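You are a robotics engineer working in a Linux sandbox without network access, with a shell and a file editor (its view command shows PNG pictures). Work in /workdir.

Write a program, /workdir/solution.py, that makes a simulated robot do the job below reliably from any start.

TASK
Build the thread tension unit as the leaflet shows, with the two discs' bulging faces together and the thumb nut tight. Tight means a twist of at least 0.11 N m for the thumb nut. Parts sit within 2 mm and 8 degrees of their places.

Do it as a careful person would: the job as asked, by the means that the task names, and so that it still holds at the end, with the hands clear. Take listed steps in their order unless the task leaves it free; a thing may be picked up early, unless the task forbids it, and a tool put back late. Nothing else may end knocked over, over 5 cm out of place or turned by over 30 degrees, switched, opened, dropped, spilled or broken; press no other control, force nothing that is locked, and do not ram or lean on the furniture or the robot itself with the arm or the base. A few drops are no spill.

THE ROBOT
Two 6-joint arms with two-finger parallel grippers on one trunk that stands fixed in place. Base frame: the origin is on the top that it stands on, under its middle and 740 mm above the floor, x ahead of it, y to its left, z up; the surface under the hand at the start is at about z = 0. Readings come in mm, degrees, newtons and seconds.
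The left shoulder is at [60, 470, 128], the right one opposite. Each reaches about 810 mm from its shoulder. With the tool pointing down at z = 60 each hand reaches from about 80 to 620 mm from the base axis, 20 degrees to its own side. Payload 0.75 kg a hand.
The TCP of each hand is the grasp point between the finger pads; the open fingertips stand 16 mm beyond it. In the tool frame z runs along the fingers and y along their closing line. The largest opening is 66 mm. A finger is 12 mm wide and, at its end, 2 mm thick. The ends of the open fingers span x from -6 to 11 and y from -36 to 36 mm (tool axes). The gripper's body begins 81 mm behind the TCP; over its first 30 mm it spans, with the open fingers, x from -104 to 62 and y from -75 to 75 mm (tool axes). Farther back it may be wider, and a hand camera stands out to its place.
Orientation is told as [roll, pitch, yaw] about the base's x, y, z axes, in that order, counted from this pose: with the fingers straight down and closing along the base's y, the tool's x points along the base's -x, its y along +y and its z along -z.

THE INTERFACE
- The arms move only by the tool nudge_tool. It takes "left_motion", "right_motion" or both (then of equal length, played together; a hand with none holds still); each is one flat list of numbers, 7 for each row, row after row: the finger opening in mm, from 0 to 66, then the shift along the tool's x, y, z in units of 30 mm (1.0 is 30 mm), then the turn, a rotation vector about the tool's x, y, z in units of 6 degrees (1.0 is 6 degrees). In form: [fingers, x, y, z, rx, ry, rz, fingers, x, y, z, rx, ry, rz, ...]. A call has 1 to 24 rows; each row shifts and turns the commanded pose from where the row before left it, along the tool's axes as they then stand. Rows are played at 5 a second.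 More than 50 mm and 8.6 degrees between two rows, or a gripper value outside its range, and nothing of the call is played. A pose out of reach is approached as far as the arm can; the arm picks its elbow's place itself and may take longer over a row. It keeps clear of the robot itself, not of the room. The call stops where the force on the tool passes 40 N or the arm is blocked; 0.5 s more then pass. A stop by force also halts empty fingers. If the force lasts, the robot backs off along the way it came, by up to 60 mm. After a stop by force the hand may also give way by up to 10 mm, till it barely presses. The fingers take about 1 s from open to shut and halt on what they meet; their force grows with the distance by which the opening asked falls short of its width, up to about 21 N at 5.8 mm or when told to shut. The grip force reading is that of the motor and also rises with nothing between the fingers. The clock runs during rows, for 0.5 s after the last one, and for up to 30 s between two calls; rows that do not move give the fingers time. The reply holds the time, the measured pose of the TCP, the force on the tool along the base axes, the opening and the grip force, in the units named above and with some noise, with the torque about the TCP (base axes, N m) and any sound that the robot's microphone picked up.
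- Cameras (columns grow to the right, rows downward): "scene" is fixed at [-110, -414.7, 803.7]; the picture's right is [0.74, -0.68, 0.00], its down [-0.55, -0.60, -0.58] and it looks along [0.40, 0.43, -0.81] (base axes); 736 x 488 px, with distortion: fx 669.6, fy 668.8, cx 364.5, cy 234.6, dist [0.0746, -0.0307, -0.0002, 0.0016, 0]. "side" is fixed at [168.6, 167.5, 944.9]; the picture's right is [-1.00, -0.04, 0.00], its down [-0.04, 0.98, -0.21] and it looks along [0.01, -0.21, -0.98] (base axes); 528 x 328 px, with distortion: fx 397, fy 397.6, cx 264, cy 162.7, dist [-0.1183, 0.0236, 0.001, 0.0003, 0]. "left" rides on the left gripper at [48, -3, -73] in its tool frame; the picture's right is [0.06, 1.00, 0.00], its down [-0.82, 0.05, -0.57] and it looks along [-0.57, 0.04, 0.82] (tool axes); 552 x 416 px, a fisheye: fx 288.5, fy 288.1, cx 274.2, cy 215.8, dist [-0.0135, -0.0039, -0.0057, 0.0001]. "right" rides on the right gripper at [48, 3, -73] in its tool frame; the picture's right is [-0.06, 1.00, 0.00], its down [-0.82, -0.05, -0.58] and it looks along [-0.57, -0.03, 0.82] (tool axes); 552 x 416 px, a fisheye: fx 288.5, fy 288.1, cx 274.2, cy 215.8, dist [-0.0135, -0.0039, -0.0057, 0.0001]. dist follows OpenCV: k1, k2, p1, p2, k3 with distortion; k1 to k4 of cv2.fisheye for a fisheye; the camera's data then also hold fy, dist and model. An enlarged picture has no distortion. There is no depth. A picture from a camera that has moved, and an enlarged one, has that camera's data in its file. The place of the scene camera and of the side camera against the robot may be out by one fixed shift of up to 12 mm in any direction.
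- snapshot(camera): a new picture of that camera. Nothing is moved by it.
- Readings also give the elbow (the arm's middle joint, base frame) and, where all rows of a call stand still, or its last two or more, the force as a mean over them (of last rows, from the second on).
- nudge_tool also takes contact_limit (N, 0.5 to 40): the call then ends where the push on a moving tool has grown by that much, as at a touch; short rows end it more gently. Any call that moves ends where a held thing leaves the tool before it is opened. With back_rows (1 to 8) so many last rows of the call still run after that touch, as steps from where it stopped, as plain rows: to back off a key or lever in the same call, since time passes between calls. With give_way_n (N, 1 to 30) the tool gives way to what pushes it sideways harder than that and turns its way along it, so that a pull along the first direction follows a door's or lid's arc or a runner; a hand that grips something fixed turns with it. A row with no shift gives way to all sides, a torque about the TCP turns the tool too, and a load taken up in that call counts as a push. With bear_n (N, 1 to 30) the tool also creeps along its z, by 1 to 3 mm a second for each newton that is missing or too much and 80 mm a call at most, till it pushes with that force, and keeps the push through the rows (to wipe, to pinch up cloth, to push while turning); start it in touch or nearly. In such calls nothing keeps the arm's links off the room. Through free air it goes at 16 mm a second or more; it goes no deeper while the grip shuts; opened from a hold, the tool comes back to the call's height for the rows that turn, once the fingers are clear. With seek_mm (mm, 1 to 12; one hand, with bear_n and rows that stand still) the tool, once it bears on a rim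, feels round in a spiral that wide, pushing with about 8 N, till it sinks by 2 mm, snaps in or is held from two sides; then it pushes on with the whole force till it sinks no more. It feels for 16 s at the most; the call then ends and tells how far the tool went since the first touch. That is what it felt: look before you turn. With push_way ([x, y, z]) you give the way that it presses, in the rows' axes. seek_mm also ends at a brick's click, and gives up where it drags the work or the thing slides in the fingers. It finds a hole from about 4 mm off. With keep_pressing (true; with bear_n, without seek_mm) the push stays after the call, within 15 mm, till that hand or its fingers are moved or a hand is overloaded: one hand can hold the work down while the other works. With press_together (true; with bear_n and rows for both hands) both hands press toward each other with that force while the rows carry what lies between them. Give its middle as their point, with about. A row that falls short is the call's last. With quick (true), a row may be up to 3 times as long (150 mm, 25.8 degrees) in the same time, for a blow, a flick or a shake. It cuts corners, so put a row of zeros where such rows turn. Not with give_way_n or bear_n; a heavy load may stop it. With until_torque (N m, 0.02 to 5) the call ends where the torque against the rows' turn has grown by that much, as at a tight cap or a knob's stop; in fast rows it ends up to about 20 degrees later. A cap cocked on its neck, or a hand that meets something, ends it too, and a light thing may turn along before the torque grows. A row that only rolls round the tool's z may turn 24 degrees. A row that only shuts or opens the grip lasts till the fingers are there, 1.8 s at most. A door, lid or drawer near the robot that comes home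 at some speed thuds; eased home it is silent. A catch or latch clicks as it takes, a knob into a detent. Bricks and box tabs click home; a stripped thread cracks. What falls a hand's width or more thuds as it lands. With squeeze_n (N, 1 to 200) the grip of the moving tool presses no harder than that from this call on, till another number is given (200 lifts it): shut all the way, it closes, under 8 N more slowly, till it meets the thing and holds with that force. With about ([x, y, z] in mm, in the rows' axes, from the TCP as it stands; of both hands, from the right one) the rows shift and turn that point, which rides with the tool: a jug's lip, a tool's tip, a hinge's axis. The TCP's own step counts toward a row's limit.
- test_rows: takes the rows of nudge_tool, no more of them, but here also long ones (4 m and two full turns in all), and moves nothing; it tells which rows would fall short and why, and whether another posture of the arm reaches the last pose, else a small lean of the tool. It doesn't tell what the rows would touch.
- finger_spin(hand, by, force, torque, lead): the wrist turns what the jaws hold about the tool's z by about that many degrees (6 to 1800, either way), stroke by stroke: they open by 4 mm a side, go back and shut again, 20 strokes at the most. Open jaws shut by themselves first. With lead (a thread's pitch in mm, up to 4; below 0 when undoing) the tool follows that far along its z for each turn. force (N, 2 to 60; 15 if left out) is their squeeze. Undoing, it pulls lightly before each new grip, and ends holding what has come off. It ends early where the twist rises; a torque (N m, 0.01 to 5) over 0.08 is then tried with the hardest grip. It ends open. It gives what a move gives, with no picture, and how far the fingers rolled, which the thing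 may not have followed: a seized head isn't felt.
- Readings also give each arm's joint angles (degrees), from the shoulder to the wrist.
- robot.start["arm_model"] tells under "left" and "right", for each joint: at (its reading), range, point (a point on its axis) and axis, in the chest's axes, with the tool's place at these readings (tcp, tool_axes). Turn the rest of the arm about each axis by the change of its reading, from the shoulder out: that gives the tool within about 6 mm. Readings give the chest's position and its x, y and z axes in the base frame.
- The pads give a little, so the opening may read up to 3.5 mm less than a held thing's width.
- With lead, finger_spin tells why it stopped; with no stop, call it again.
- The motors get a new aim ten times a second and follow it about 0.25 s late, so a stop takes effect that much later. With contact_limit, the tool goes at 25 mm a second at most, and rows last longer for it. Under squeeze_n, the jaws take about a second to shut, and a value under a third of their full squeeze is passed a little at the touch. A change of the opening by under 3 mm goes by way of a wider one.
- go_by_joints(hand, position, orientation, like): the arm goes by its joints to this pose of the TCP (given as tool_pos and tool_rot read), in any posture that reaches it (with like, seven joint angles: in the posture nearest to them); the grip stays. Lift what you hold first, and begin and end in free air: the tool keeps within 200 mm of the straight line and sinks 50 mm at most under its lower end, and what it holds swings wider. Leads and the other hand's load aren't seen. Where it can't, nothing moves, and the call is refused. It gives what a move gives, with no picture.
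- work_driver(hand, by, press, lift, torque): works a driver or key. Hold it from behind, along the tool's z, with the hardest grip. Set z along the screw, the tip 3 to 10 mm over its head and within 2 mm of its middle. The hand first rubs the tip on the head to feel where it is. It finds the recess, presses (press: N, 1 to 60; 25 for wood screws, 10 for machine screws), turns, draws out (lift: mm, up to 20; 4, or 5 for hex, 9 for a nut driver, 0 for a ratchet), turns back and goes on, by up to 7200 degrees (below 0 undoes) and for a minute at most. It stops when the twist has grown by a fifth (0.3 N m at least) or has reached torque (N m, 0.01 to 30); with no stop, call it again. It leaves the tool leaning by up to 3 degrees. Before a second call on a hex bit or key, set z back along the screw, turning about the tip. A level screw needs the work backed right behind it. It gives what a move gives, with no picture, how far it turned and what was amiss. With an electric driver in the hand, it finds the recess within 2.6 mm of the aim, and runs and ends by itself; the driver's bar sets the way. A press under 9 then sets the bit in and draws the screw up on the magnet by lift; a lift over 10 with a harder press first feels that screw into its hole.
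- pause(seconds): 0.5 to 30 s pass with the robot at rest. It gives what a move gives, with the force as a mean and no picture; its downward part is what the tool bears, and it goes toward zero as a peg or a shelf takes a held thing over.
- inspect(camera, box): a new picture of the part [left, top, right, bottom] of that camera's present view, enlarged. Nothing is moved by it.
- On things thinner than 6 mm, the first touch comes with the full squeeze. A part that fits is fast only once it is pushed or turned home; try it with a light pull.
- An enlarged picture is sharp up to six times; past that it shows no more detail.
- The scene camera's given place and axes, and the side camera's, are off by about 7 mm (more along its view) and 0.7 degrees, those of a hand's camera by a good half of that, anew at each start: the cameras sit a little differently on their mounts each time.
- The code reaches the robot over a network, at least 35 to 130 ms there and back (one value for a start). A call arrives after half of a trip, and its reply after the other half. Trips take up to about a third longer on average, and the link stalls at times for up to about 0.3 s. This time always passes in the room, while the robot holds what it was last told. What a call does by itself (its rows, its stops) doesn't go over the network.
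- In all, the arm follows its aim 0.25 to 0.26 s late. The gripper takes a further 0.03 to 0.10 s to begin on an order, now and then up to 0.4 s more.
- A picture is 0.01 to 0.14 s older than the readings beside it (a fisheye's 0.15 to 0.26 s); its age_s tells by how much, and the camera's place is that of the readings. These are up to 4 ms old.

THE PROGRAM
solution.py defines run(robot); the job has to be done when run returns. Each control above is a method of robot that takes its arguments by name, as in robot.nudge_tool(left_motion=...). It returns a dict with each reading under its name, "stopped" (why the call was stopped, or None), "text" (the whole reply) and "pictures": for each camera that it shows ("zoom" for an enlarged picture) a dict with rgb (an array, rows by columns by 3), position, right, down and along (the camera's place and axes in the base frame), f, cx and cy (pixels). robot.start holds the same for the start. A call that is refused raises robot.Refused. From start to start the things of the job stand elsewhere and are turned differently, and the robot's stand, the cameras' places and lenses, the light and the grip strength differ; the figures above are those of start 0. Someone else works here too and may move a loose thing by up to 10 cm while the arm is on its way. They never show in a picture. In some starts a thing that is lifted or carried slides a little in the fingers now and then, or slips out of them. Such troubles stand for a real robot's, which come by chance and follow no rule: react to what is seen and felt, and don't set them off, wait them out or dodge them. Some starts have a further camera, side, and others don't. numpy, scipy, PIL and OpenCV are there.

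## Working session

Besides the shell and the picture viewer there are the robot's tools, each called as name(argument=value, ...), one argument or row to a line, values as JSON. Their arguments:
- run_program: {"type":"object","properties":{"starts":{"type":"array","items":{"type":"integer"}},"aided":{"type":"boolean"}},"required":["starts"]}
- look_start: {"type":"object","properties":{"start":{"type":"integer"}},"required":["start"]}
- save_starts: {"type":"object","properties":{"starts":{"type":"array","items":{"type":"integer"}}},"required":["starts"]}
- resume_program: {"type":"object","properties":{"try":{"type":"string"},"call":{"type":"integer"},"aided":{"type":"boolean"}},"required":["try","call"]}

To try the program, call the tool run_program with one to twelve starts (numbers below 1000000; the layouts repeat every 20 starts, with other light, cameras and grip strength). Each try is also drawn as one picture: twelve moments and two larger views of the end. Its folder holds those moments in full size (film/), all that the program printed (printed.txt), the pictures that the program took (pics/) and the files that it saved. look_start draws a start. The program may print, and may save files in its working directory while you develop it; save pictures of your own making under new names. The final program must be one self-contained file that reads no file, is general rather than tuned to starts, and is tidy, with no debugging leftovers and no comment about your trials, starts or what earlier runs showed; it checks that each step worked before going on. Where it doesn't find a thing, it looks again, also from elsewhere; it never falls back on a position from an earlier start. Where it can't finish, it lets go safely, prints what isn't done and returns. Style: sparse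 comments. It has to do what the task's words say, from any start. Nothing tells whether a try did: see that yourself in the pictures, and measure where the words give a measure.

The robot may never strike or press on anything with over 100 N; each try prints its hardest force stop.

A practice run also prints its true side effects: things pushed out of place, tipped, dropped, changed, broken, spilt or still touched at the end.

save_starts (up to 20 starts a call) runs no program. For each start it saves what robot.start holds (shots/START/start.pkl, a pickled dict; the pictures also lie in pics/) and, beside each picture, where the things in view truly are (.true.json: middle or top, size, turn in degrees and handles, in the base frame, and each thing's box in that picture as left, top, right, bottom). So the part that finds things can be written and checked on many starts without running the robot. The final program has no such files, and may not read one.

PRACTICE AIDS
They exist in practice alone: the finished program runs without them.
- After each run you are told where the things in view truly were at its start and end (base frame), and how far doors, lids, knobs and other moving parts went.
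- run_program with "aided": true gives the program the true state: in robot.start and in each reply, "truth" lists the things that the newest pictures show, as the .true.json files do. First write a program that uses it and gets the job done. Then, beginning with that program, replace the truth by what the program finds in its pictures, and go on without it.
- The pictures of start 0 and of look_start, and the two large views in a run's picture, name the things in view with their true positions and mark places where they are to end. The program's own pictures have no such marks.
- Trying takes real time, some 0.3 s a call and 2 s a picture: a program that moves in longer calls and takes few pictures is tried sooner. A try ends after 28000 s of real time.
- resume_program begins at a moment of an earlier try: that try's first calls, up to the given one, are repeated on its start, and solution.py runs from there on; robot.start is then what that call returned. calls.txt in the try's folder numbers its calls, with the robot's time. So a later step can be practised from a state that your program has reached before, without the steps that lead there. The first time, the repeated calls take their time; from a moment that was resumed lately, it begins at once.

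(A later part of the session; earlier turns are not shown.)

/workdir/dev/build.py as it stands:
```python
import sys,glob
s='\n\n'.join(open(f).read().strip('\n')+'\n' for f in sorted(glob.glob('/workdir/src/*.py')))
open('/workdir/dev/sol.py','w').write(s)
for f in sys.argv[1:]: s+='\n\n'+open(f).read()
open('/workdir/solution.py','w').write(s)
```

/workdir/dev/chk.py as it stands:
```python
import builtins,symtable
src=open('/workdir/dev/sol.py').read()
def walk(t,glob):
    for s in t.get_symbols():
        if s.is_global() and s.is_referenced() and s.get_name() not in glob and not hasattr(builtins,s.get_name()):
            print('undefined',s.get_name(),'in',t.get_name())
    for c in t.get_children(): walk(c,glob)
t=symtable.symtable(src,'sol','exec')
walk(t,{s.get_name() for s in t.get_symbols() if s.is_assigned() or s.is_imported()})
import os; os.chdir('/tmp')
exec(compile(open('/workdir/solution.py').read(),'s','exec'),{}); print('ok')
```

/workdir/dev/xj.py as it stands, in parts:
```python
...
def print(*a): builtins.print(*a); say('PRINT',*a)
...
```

```bash
cd /workdir; python3 - <<'E'
import re,glob
for f in sorted(glob.glob('/workdir/runs/02[245]_*/trace.txt')):
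    T=open(f).read(); out=[]
    for m in re.finditer(r'== (.*?) t .*?(?=\n== |\Z)',T,re.S):
        s=m[0]; ops=[float(x) for x in re.findall(r'slide miss .* op ([\d.]+)',s)]
        if len(ops)>1 and 'nut' not in m[1] and abs(ops[0]-ops[1])>.25 and ops[1]<ops[0]+3: out.append((m[1],ops[:2]))
        if m[1]=='spring' and ops and ops[0]<14.9: out.append(('spring low',ops[:2],re.findall(r'recognise [\d.]+ at .*',s)))
    if out: print(f[14:25],out)
E
```

```text
022_start21 [('spring cup', [23.0, 22.4])]
022_start27 [('spring low', [13.7, 30.0], ['recognise 0.71 at [-148.45  161.76    5.51] d [-2.03 -0.14 -5.51] tilt 101.9']), ('spring', [14.4, 14.1]), ('spring low', [14.4, 14.1], ['recognise 0.67 at [-154.88  104.99    7.61] d [ 0.42  1.17 -3.41] tilt 101.6'])]
022_start30 [('spring', [15.1, 14.8])]
024_start40 [('dial', [31.0, 30.6])]
024_start47 [('spring', [38.5, 15.5])]
024_start48 [('stop washer', [16.8, 16.5])]
024_start50 [('spring cup', [22.9, 22.6])]
024_start52 [('spring low', [14.8, 14.8], ['recognise 0.56 at [-158.12   78.     -2.85] d [ 2.11 -0.18 -2.85] tilt 0.2'])]
024_start54 [('spring low', [14.8, 14.8], ['recognise 0.63 at [-91.32   1.49  11.11] d [ 1.75 -0.89  0.11] tilt 0.1']), ('stop washer', [16.9, 16.2])]
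025_start41 [('spring low', [14.8, 14.8], ['recognise 0.69 at [84.52 50.17 10.29] d [ 1.83 -0.35 -0.71] tilt 0.2'])]
025_start53 [('spring low', [14.5, 14.4], ['recognise 0.83 at [ 54.05 276.75   5.53] d [ 2.98 -0.99 -5.47] tilt 0.2']), ('spring low', [14.2, 30.2], [])]
```

```bash
cd /workdir && python3 dev/build.py && python3 dev/chk.py && wc solution.py
```

```text
ok
 1549  9297 71944 solution.py
```

```bash
cd /workdir && cat src/10_views.py src/20_arm.py
```

```text
"""Builds the thread tension unit.

Places are in the board frame (mm): origin on the table under the stud, axes along the board.
The hand cameras measure where the hands truly are in that frame.
"""
import copy
from collections import namedtuple

import cv2
import numpy as np
from scipy.ndimage import gaussian_filter1d

EX, EY, UP = np.eye(3)
TOOL_DOWN = np.diag([-1., 1., -1.])

MAT_Z, MAT_CENTRE, MAT_HALF, BOARD_HALF = 11., np.array([25., 0.]), (146., 316.), (150., 320.)
BLOCK_HALF, BLOCK_Z, BLOCK_BEVEL = (32., 42.), (12., 33.), 1.3
FLANGE_R, FLANGE_Z, STUD_R, STUD_TOP = 14., 46., 3., 90.
TIPS = np.array([3.7, 0., 16.])


class Trouble(Exception):
    """A step did not work."""


def first(items):
    return items[0]


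def norm(v):
    return np.linalg.norm(v, axis=-1)


def unit(v):
    return v / (norm(v)[..., None] + 1e-12)


def ramp(x, low, high):
    return np.clip((x - low) / (high - low), 0, 1)


def turn(degrees):
    return cv2.Rodrigues(np.radians(np.asarray(degrees, float)))[0]


def turn_of(R):
    w = np.array([R[2, 1] - R[1, 2], R[0, 2] - R[2, 0], R[1, 0] - R[0, 1]]) / 2
    return unit(w) * np.degrees(np.arctan2(norm(w), (np.trace(R) - 1) / 2))


def turn_between(a, b):
    w = np.cross(a, b)
    return turn(unit(w) * np.degrees(np.arctan2(norm(w), a @ b)))


def heading(v):
    return np.degrees(np.arctan2(v[1], v[0]))


def wrapped(degrees):
    return (degrees + 180) % 360 - 180


def tilt_of(axis):
    return np.degrees(np.arccos(np.clip(axis[2], -1, 1)))


def orthonormal(M):
    U, _, Vt = np.linalg.svd(M)
    return U @ Vt


def attitude(yaw, lean=0., roll=0.):
    """Fingers down, the camera looking towards yaw; lean swings the fingers that way."""
    return turn(UP * yaw) @ turn(-EY * lean) @ turn(EX * roll) @ TOOL_DOWN


class Pose:
    def __init__(self, p=(0, 0, 0), R=np.eye(3)):
        self.p, self.R = np.array(p, float), R

    def __matmul__(self, other):
        if isinstance(other, Pose):
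            return Pose(self @ other.p, self.R @ other.R)
        return other @ self.R.T + self.p

    def inv(self):
        return Pose(-self.R.T @ self.p, self.R.T)

    def moved(self, shift):
        return Pose(self.p + shift, self.R)


# ---------------------------------------------------------------- pictures

def sample(image, uv):
    return cv2.remap(image, uv[..., 0].astype(np.float32), uv[..., 1].astype(np.float32),
                     cv2.INTER_LINEAR, borderMode=cv2.BORDER_REPLICATE)


def chroma(colour):
    c = np.log(np.maximum(colour, 0) + 6.)
    return np.stack([c[..., 0] - c[..., 1], c[..., 2] - c[..., 1]], -1)


def greenest(image):
    """The chroma and the brightness of the mat."""
    px = cv2.GaussianBlur(image, (0, 0), 2)[::4, ::4].reshape(-1, 3)
    px = px[(px[:, 1] > 45) & (px.max(1) < 245)]
    if len(px) < 50:
        return np.zeros(2), 100.
    c = chroma(px)
    green = -c.mean(1) - .25 * np.abs(c[:, 0] - c[:, 1])
    mode = np.median(c[green >= np.percentile(green, 92)], 0)
    for _ in range(5):
        near = norm(c - mode)
        near = near <= max(.05, near.min())
        mode = np.median(c[near], 0)
    return mode, np.median(px[near].mean(1))


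class View:
    def __init__(self, picture, whole=None):
        self.image = np.asarray(picture["rgb"], np.float32)
        self.size = np.array(self.image.shape[1::-1])
        axes = np.array([picture[k] for k in ("right", "down", "along")], float).T
        self.pose = Pose(picture["position"], orthonormal(axes))
        self.f = np.array([picture["f"], picture.get("fy", picture["f"])], float)
        self.c = np.array([picture["cx"], picture["cy"]], float)
        self.lens, self.k = picture.get("model"), picture.get("dist")
        self.mat, self.level = greenest(self.image) if whole is None else (whole.mat, whole.level)

    def seen_from(self, pose):
        other = copy.copy(self)
        other.pose = pose
        return other

    def project(self, X):
        P, k = (X - self.pose.p) @ self.pose.R, self.k
        if self.lens == "fisheye":
            r = norm(P[..., :2]) + 1e-9
            t = np.arctan2(r, P[..., 2])
            s = np.minimum(t, 1.25) ** 2
            xy = P[..., :2] * (t * (1 + s * (k[0] + s * (k[1] + s * (k[2] + s * k[3])))) / r)[..., None]
        else:
            xy = P[..., :2] / np.maximum(P[..., 2:], 1.)
            if self.lens is not None:
                x, y = xy[..., 0], xy[..., 1]
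                s = np.minimum(x * x + y * y, 1.5)
                g = 1 + s * (k[0] + s * (k[1] + s * k[4]))
                xy = np.stack([x * g + 2 * k[2] * x * y + k[3] * (s + 2 * x * x),
                               y * g + k[2] * (s + 2 * y * y) + 2 * k[3] * x * y], -1)
        return xy * self.f + self.c

    def rays(self, uv):
        uv = np.asarray(uv, float).reshape(-1, 1, 2)
        K = np.array([[self.f[0], 0, self.c[0]], [0, self.f[1], self.c[1]], [0, 0, 1]])
        if self.lens is None:
            xy = (uv - self.c) / self.f
        else:
            undistort = cv2.fisheye.undistortPoints if self.lens == "fisheye" else cv2.undistortPoints
            xy = undistort(uv, K, np.array(self.k, float))
        return unit(np.c_[xy[:, 0], np.ones(len(xy))] @ self.pose.R.T)

    def on_plane(self, uv, z):
        d = self.rays(uv)
        return self.pose.p + d * ((z - self.pose.p[2]) / np.minimum(d[:, 2], -.02))[:, None]

    def shows(self, uv, margin=4):
        inside = np.all((uv > margin) & (uv < self.size - 1 - margin), -1)
        if self.lens == "fisheye":
            inside &= norm(uv - self.c) < self.f[0] * .93
        return inside

    def off_mat(self, colour):
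        return norm(chroma(colour) - self.mat)

    def brightness(self, colour):
        return np.log((colour.mean(-1) + 6) / (self.level + 6))


# ---------------------------------------------------------------- fitting outlines to edges

# Points of a model's outline with their tangents and outward directions, and how to find their edge.
Curve = namedtuple("Curve", "X T O finder weight", defaults=(1.,))
Fit = namedtuple("Fit", "pose share count sd")


def line(a, b, n, outward, finder, weight=1.):
    a, b = np.asarray(a, float), np.asarray(b, float)
    X = a + (b - a) * ((np.arange(n) + .5) / n)[:, None]
    return Curve(X, np.tile(unit(b - a), (n, 1)), np.tile(outward, (n, 1)), finder, weight)


def circle(r, z, n, finder, weight=1., eye=EX, span=(0., 180.)):
    """Those of a circle's n points that lie within span (degrees) of the side that faces the eye."""
    a = (np.arange(n) + .5) * 360 / n - 180
    a = np.radians(heading(eye) + a[(np.abs(a) >= span[0]) & (np.abs(a) <= span[1])])
    O = np.c_[np.cos(a), np.sin(a), np.zeros(len(a))]
    return Curve(O * r + UP * z, np.cross(UP, O), O, finder, weight)


def profiles(image, uv, n, reach, width):
    s = np.arange(-reach, reach + .01, .5)
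    P = uv[:, None] + n[:, None] * s[None, :, None]
    t = np.c_[-n[:, 1], n[:, 0]][:, None]
    return s, sum(sample(image, P + k * t) for k in range(-width, width + 1)) / (2 * width + 1)


def edge(test=None, innermost=False):
    """A finder of the strongest near edge, or the first from inside, whose two sides pass the test."""
    def finder(view, uv, n, reach):
        s, colours = profiles(view.image, uv, n, reach + 4, 2)
        G = 2 * norm(gaussian_filter1d(colours, 2, axis=1, order=1))
        s, a, b, c = s[8:-8], G[:, 7:-9], G[:, 8:-8], G[:, 9:-7]
        score = np.sqrt(b) * ((b > a) & (b >= c) & (b > 1.5)) * np.exp(-.5 * (s / (.6 * reach)) ** 2)
        if innermost:
            clear = (score > 0) & (b > .22 * b.max(1, keepdims=True) + 1)
            score = score * (clear & (clear.cumsum(1) == 1))
        if test is not None:
            smooth = gaussian_filter1d(colours, 1.5, axis=1)
            score = score * test(view, smooth[:, 2:-14], smooth[:, 14:-2])
        i, k = np.arange(len(uv)), score.argmax(1)
        a, b, c = a[i, k], b[i, k], c[i, k]
        return s[k] + .25 * (a - c) / np.minimum(a - 2 * b + c, -1e-6), score[i, k] > 0
    return finder


def leaves_mat(view, inner, outer):
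    d = view.off_mat(inner)
    return (d < .1) & (view.off_mat(outer) > d + .04) & (outer[..., 0] > inner[..., 0] + 8) & (inner[..., 1] > 40)


def leaves_block(view, inner, outer):
    c = chroma(inner) - view.mat
    return (view.off_mat(outer) < .09) & (c[..., 1] > .12) & (c[..., 1] - c[..., 0] > .03)


def leaves_finger(view, inner, outer):
    return (outer.sum(-1) > 1.5 * inner.sum(-1)) & (inner.max(-1) < 100)


def block_top_edge(view, uv, n, reach):
    """Finds where the mat's colour sets in, whatever the shading of the block's bevel."""
    if reach > 10:
        return edge(leaves_block)(view, uv, n, reach)
    s, colours = profiles(view.image, uv, n, reach + 6, 3)
    ok = leaves_block(view, colours[:, :6].mean(1), colours[:, -6:].mean(1))
    if ok.sum() < 3:
        return np.zeros(len(uv)), np.zeros(len(uv), bool)
    light = (colours / 255) ** 2.2
    block, mat = unit(np.median(unit(light[ok, :6].mean(1)), 0)), np.median(light[ok, -6:].mean(1), 0)
    G = gaussian_filter1d(light @ (mat - block * (block @ mat)), 2.4, axis=1, order=1)
    i, k = np.arange(len(uv)), G[:, 12:-12].argmax(1) + 12
    a, b, c = G[i, k - 1], G[i, k], G[i, k + 1]
    return s[k] + .25 * (a - c) / np.minimum(a - 2 * b + c, -1e-12), ok & (b >= a) & (b >= c)


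def outline_in(view, curve):
    uv = view.project(curve.X)
    t = unit(view.project(curve.X + .05 * curve.T) - uv)
    n = np.c_[t[:, 1], -t[:, 0]]
    side = ((view.project(curve.X + .05 * curve.O) - uv) * n).sum(1)
    return uv, n * np.where(side < 0, -1, 1)[:, None]


def match_edges(view, curves, reach):
    """For the outline's points in view: the points, their edges' pixels, normals and weights (0: none)."""
    found = [(np.zeros((0, 3)), np.zeros((0, 2)), np.zeros((0, 2)), np.zeros(0))]
    for curve in curves:
        uv, n = outline_in(view, curve)
        seen = view.shows(uv)
        if seen.any():
            uv, n = uv[seen], n[seen]
            off, ok = curve.finder(view, uv, n, reach)
            found.append((curve.X[seen], uv + n * off[:, None], n, ok * curve.weight))
    return [np.concatenate(column) for column in zip(*found)]


def fit_pose(views, model, guess, sd, reaches, pivot=None, start=None):
    """Moves a rigid model till its outline lies on the pictures' edges.

    model(eye, view) gives its curves. sd is the guess's doubt: mm, and degrees about the pivot.
    reaches are the distances (pixels) over which edges are sought, round by round.
    """
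    pivot = guess.p if pivot is None else pivot
    prior = np.diag(1 / np.asarray(sd, float) ** 2)

    def placed(x):
        R = turn(x[3:])
        return Pose(pivot + x[:3] + R @ (guess.p - pivot), R @ guess.R)

    def misfit(x):
        back = placed(x).inv()
        return np.concatenate([((v.seen_from(back @ v.pose).project(X) - U) * N).sum(1)
                               for v, (X, U, N, _) in zip(views, matches)])

    x = np.zeros(6)
    if start is not None:
        x[3:] = turn_of(start.R @ guess.R.T)
        x[:3] = start.p - placed(x).p
    for reach in reaches:
        local = [v.seen_from(placed(x).inv() @ v.pose) for v in views]
        matches = [match_edges(v, model(v.pose.p, v), reach) for v in local]
        weight = np.concatenate([m[3] for m in matches])
        r = misfit(x)
        J = np.stack([misfit(x + .01 * e) - r for e in np.eye(6)], 1) / .01
        for scale in np.maximum(reach * np.array([.5, .3, .2, .15, .15]), .45):
            # Neighbouring points share their errors, so each counts for little.
            w = .15 * weight / (scale ** 2 + r ** 2) / (1 + (r / (3 * scale)) ** 2)
            H = J.T @ (J * w[:, None]) + prior
            step = -np.linalg.solve(H, J.T @ (w * r) + prior @ x)
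            x, r = x + step, r + J @ step
    good = (weight > 0) & (np.abs(r) < 1.)
    return Fit(placed(x), good.sum() / max(len(r), 1), good.sum(), np.sqrt(np.diag(np.linalg.inv(H))))


def mat_outline(eye, view):
    curves = []
    for O, T, across, along in ((EX, EY, *MAT_HALF), (EY, EX, *MAT_HALF[::-1])):
        for sign in (1, -1):
            mid, half = np.r_[MAT_CENTRE, MAT_Z] + sign * O * across, along - 3
            curves.append(line(mid - T * half, mid + T * half, int(half / 3), sign * O, edge(leaves_mat), .6))
    return curves


def block_outline(eye, view):
    curves, b = [], BLOCK_BEVEL
    for k, sign in ((0, 1), (0, -1), (1, 1), (1, -1)):
        O, T = sign * np.eye(3)[k], np.eye(3)[1 - k]
        beyond = (eye @ O - BLOCK_HALF[k]) / (eye[2] - MAT_Z)
        mid = O * (BLOCK_HALF[k] - b) + UP * (BLOCK_Z[0] + b if beyond > 0 else BLOCK_Z[1] - b)
        n = unit(np.cross(T, mid - eye))
        n, half = n * np.sign(n @ O), BLOCK_HALF[1 - k] - 3
        finder, weight = (block_top_edge, 1.) if beyond < .02 else (edge(leaves_block), .3)
        count = int(half * (.4 if view.lens else 1))
        curves.append(line(mid + b * n - T * half, mid + b * n + T * half, count, n, finder, weight))
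    return curves


def holder_outline(eye, view):
    sides = [turn(UP * (heading(eye) + way)) @ EX for way in (90, -90)]
    stud = [line(O * STUD_R + UP * 60, O * STUD_R + UP * (STUD_TOP - 1), 16, O, edge(), .2) for O in sides]
    return block_outline(eye, view) + stud + [circle(FLANGE_R, FLANGE_Z, 48, edge(), .2, eye, (60, 165))]


def board_outline(holder):
    def model(eye, view):
        return mat_outline(eye, view) + [c._replace(X=holder @ c.X, T=c.T @ holder.R.T, O=c.O @ holder.R.T)
                                         for c in block_outline(holder.inv() @ eye, view)]
    return model


def finger_outline(opening):
    """The fingers' ends, from the middle between the tips."""
    curves = []
    for s in (1, -1):
        near, far = np.array([5., s * opening / 2, 0]), np.array([-5., s * opening / 2, 0])
        curves += [line(near - EX, far + EX, 12, -s * EY, edge(leaves_finger)),
                   line(far + [-.5, s * .14, -1.3], far + [-6., s * 1.7, -16], 16, -s * EY, edge(leaves_finger)),
                   line(near + [.4, s * 3.3, -2], near + [2.7, s * 8.9, -14], 16, s * EY + UP, edge(leaves_finger))]
    return curves


def best_shift(view, curves, shifts, contrast, gap=2.):
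    """The shift of an outline at which the colours on its two sides differ most as they should."""
    uv, n = (np.concatenate(a) for a in zip(*(outline_in(view, c) for c in curves)))
    at = view.project(np.concatenate([c.X for c in curves]) + shifts[:, None])
    score = contrast(view, sample(view.image, at - gap * n), sample(view.image, at + gap * n))
    return shifts[(score * view.shows(at)).sum(1).argmax()]


def grid(*axes):
    return np.stack(np.meshgrid(*axes, indexing="ij"), -1).reshape(-1, len(axes))


def find_fingertips(view, opening):
    """The middle between the fingertips, for a view that is posed in the tool's frame."""
    curves, span = finger_outline(opening), np.arange(-12., 12.1, .8)
    shifts = TIPS + grid(span, span, np.arange(-12., 12.1, 1.5)) @ view.pose.R.T
    guess = Pose(best_shift(view, curves, shifts, leaves_finger, 4.))
    return fit_pose([view], lambda eye, v: curves, guess, [5, 5, 5, .01, .01, .01], (6, 4, 3, 2))
# ---------------------------------------------------------------- arms

JOINTS = [0, 1, 3, 4, 5, 6]
SHOULDER = np.eye(6)[1]
# A joint with friction comes to rest short of its aim, by a like amount if it always comes the same way.
RUN_UP = np.array([1., -2.4, -1.2, 1.2, 1.2, 0.])
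FRICTION = np.array([.17, .7, .3, .2, .2, .2])


class Kinematics:
    def __init__(self, start, side):
        model = start["arm_model"][side]
        chest = Pose(start["chest position"], orthonormal(np.array(start["chest axes"], float).T))
        self.at, self.limits = np.array(model["at"])[JOINTS], np.array(model["range"])[JOINTS]
        self.points = chest @ np.array(model["point"])[JOINTS]
        self.axes = unit(np.array(model["axis"])[JOINTS]) @ chest.R.T
        self.tool = chest @ Pose(model["tcp"], orthonormal(np.array(model["tool_axes"]).T))
        self.shoulder = self.points[1]
        self.hand_length = norm(self.tool.p - self.points[4])
        self.reach = norm(self.points[2] - self.shoulder) + norm(self.points[4] - self.points[2])

    def chain(self, q):
        link, axes, points = Pose(), [], []
        for axis, point, angle in zip(self.axes, self.points, q - self.at):
            axes.append(link.R @ axis)
            points.append(link @ point)
            R = turn(axis * angle)
            link = link @ Pose(point - R @ point, R)
        tool, axes = link @ self.tool, np.array(axes)
        return tool, np.vstack([np.radians(np.cross(axes, tool.p - np.array(points))).T, axes.T])

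    def forward(self, q):
        return self.chain(q)[0]

    def spare_reach(self, pose):
        return self.reach - norm(pose.p - pose.R[:, 2] * self.hand_length - self.shoulder)

    def solve(self, pose):
        """The joint angles of a pose, with the elbow up."""
        if self.spare_reach(pose) < 1:
            raise Trouble("a pose is out of reach")
        bearing, sense = heading(pose.p - self.shoulder), np.sign(self.axes[0, 2])
        q = np.array([sense * bearing, 20., 70., 0., 85., sense * wrapped(bearing - heading(-pose.R[:, 0]))])
        for _ in range(30):
            tool, J = self.chain(q)
            step = np.linalg.solve(J, np.r_[pose.p - tool.p, turn_of(pose.R @ tool.R.T)])
            q = q + step / max(1, np.abs(step).max() / 20)
            if np.abs(step).max() < 1e-3:
                if np.all((q > self.limits[:, 0] + 3) & (q < self.limits[:, 1] - 3)):
                    return q
                break
        raise Trouble("a pose is out of reach")


def between(a, b, step=35., step_turn=7.):
    w = turn_of(b.R @ a.R.T)
    n = int(max(norm(b.p - a.p) / step, norm(w) / step_turn)) + 1
    return [Pose(a.p + (b.p - a.p) * k / n, turn(w * k / n) @ a.R) for k in range(1, n + 1)]


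class Arm:
    """One arm. Its poses are where the tool truly is in the board frame, as far as that is known."""

    def __init__(self, robot, side):
        self.robot, self.side, self.board = robot, side, Pose()
        self.kinematics = Kinematics(robot.start, side)
        self.take(robot.start)
        self.aim, self.opening_aim = self.read, float(np.clip(self.opening, 0, 66))
        self.lens = View(robot.start["pictures"][side])
        self.camera = self.read.inv() @ self.lens.pose
        self.shift, self.twist, self.lag, self.q_aim = np.zeros(3), np.eye(3), np.zeros(6), self.q
        self.calibrated = self.parked = False

    def take(self, reply):
        roll, pitch, yaw = reply[self.side + "_tool_rot"]
        R = turn(UP * yaw) @ turn(EY * pitch) @ turn(EX * roll) @ TOOL_DOWN
        self.read = Pose(reply[self.side + "_tool_pos"], R)
        self.q = np.array(reply[self.side + "_joint angles"])[JOINTS]
        self.opening, self.torque = reply[self.side + "_opening"], np.array(reply[self.side + "_torque"])
        self.stopped = reply["stopped"]

    @property
    def pose(self):
        told = self.board.inv() @ self.read
        return Pose(told.p + self.shift, self.twist @ told.R)

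    @property
    def wrist(self):
        """How far the wrist stands turned from its middle, anticlockwise from above."""
        return -np.sign(self.kinematics.axes[0, 2]) * self.q[5]

    def correct(self, pose):
        told = self.board.inv() @ self.read
        self.shift, self.twist = pose.p - told.p, pose.R @ told.R.T

    def as_read(self, pose):
        return self.board @ Pose(pose.p - self.shift, self.twist.T @ pose.R)

    def joints_for(self, pose):
        return self.kinematics.solve(self.as_read(pose))

    def reaches(self, pose):
        """Whether the arm reaches a pose without folding up or stretching its wrist straight."""
        try:
            q = self.joints_for(pose)
        except Trouble:
            return False
        return q[2] < 148 and q[4] > 15

    def spare_reach(self, pose):
        return self.kinematics.spare_reach(self.as_read(pose))

    def within_reach(self, pose):
        """The pose, drawn towards the shoulder as far as need be."""
        inward = unit(self.board.inv() @ self.kinematics.shoulder - pose.p) * (1, 1, 0)
        for k in range(0, 200, 5):
            if self.spare_reach(pose.moved(inward * k)) > 4:
                return pose.moved(inward * k)
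        return pose

    def bearing(self, point):
        return heading(point - self.board.inv() @ self.kinematics.shoulder)

    def send(self, rows, aim, **options):
        self.parked = False
        try:
            self.take(self.robot.nudge_tool(**{self.side + "_motion": [float(x) for x in np.ravel(rows)]}, **options))
        except self.robot.Refused as refusal:
            raise Trouble("a move was refused (%s)" % refusal)
        if not self.stopped and (norm(self.read.p - aim.p) > 28 or norm(turn_of(self.read.R @ aim.R.T)) > 12):
            self.stopped = "it fell short"
        self.aim = self.read if self.stopped else aim
        return not self.stopped

    def play(self, aims, opening=None, rest=1, **options):
        """Leads the commanded pose through the aims (base frame); tells whether it got to the end."""
        if opening is not None:
            self.opening_aim = float(np.clip(opening, 0, 66))
        path = [self.aim]
        for aim in aims:
            path += between(path[-1], aim)
        path += [path[-1]] * rest
        for first in range(0, len(path) - 1, 24):
            part = path[first:first + 25]
            steps = [a.inv() @ b for a, b in zip(part, part[1:])]
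            if not self.send([[self.opening_aim, *(s.p / 30), *(turn_of(s.R) / 6)] for s in steps], part[-1], **options):
                return False
        return True

    def set_fingers(self, opening):
        self.play([], opening, rest=5 if opening == 0 else 3)

    def roll(self, degrees, opening, wait, **options):
        """Sets the fingers, then turns the wrist alone; clockwise from above is positive."""
        n, self.opening_aim = int(abs(degrees) / 22) + 1, opening
        rows = [[opening, 0, 0, 0, 0, 0, 0]] * wait + [[opening, 0, 0, 0, 0, 0, degrees / n / 6]] * n
        return self.send(rows, self.aim @ Pose(R=turn(UP * degrees)), **options)

    def follow(self, joints, opening=None):
        self.q_aim = joints[-1] + self.lag
        if not self.play([self.kinematics.forward(q + self.lag) for q in joints], opening):
            raise Trouble("the %s arm was stopped" % self.side)

    def move(self, poses, opening=None):
        self.follow([self.joints_for(pose) for pose in poses], opening)

    def land(self, pose, opening=None, via=(), learn=.7, blocked=np.inf):
        """Comes down on a pose from some 25 mm above it; gives the miss."""
        q, via = self.joints_for(pose), via or [self.within_reach(self.pose.moved(UP * 15))]
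        self.follow([self.joints_for(p) for p in via] + [q + RUN_UP * k for k in (1, 1, .5, .2, .05, 0)], opening)
        miss = self.pose.p - pose.p
        if miss[2] < blocked:
            self.lag = self.lag + learn * np.clip(q - self.q, -2.5, 2.5)
        return miss

    def slide(self, pose, step=5.):
        """Goes straight on from where it is, taking up each joint's friction first."""
        way, rows = self.joints_for(pose) - self.q, int(norm(pose.p - self.pose.p) / step) + 1
        slack = FRICTION * (np.clip(way / .2, -1, 1) + np.sign(RUN_UP))
        self.follow([self.q + way * k / rows + slack for k in range(rows + 1)])

    def dip(self, depth):
        """Goes on down by the shoulder alone, so that no other joint slips."""
        way, rows = SHOULDER * depth / -self.kinematics.chain(self.q)[1][2, 1], int(depth / 1.5) + 1
        self.follow([self.q_aim - self.lag + way * (k + 1) / rows for k in range(rows)])

    def picture(self):
        self.lens = View(self.robot.snapshot(camera=self.side)["pictures"][self.side])
        return self.lens.seen_from(self.pose @ self.camera)

    def close_up(self):
        """An enlarged picture of the fingertips and what lies just beyond them."""
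        box = box_around(self.lens.seen_from(self.camera), TIPS + UP * 20, 43)
        zoom = self.robot.inspect(camera=self.side, box=box)["pictures"]["zoom"]
        return View(zoom, self.lens).seen_from(self.pose @ self.camera)


def box_around(view, point, radius):
    half = min(view.f[0] * radius / norm(point - view.pose.p), view.size.min() / 2 - 1)
    middle = np.clip(view.project(point), half, view.size - 1 - half)
    return [int(round(x)) for x in (*(middle - half), *(middle + half))]
```

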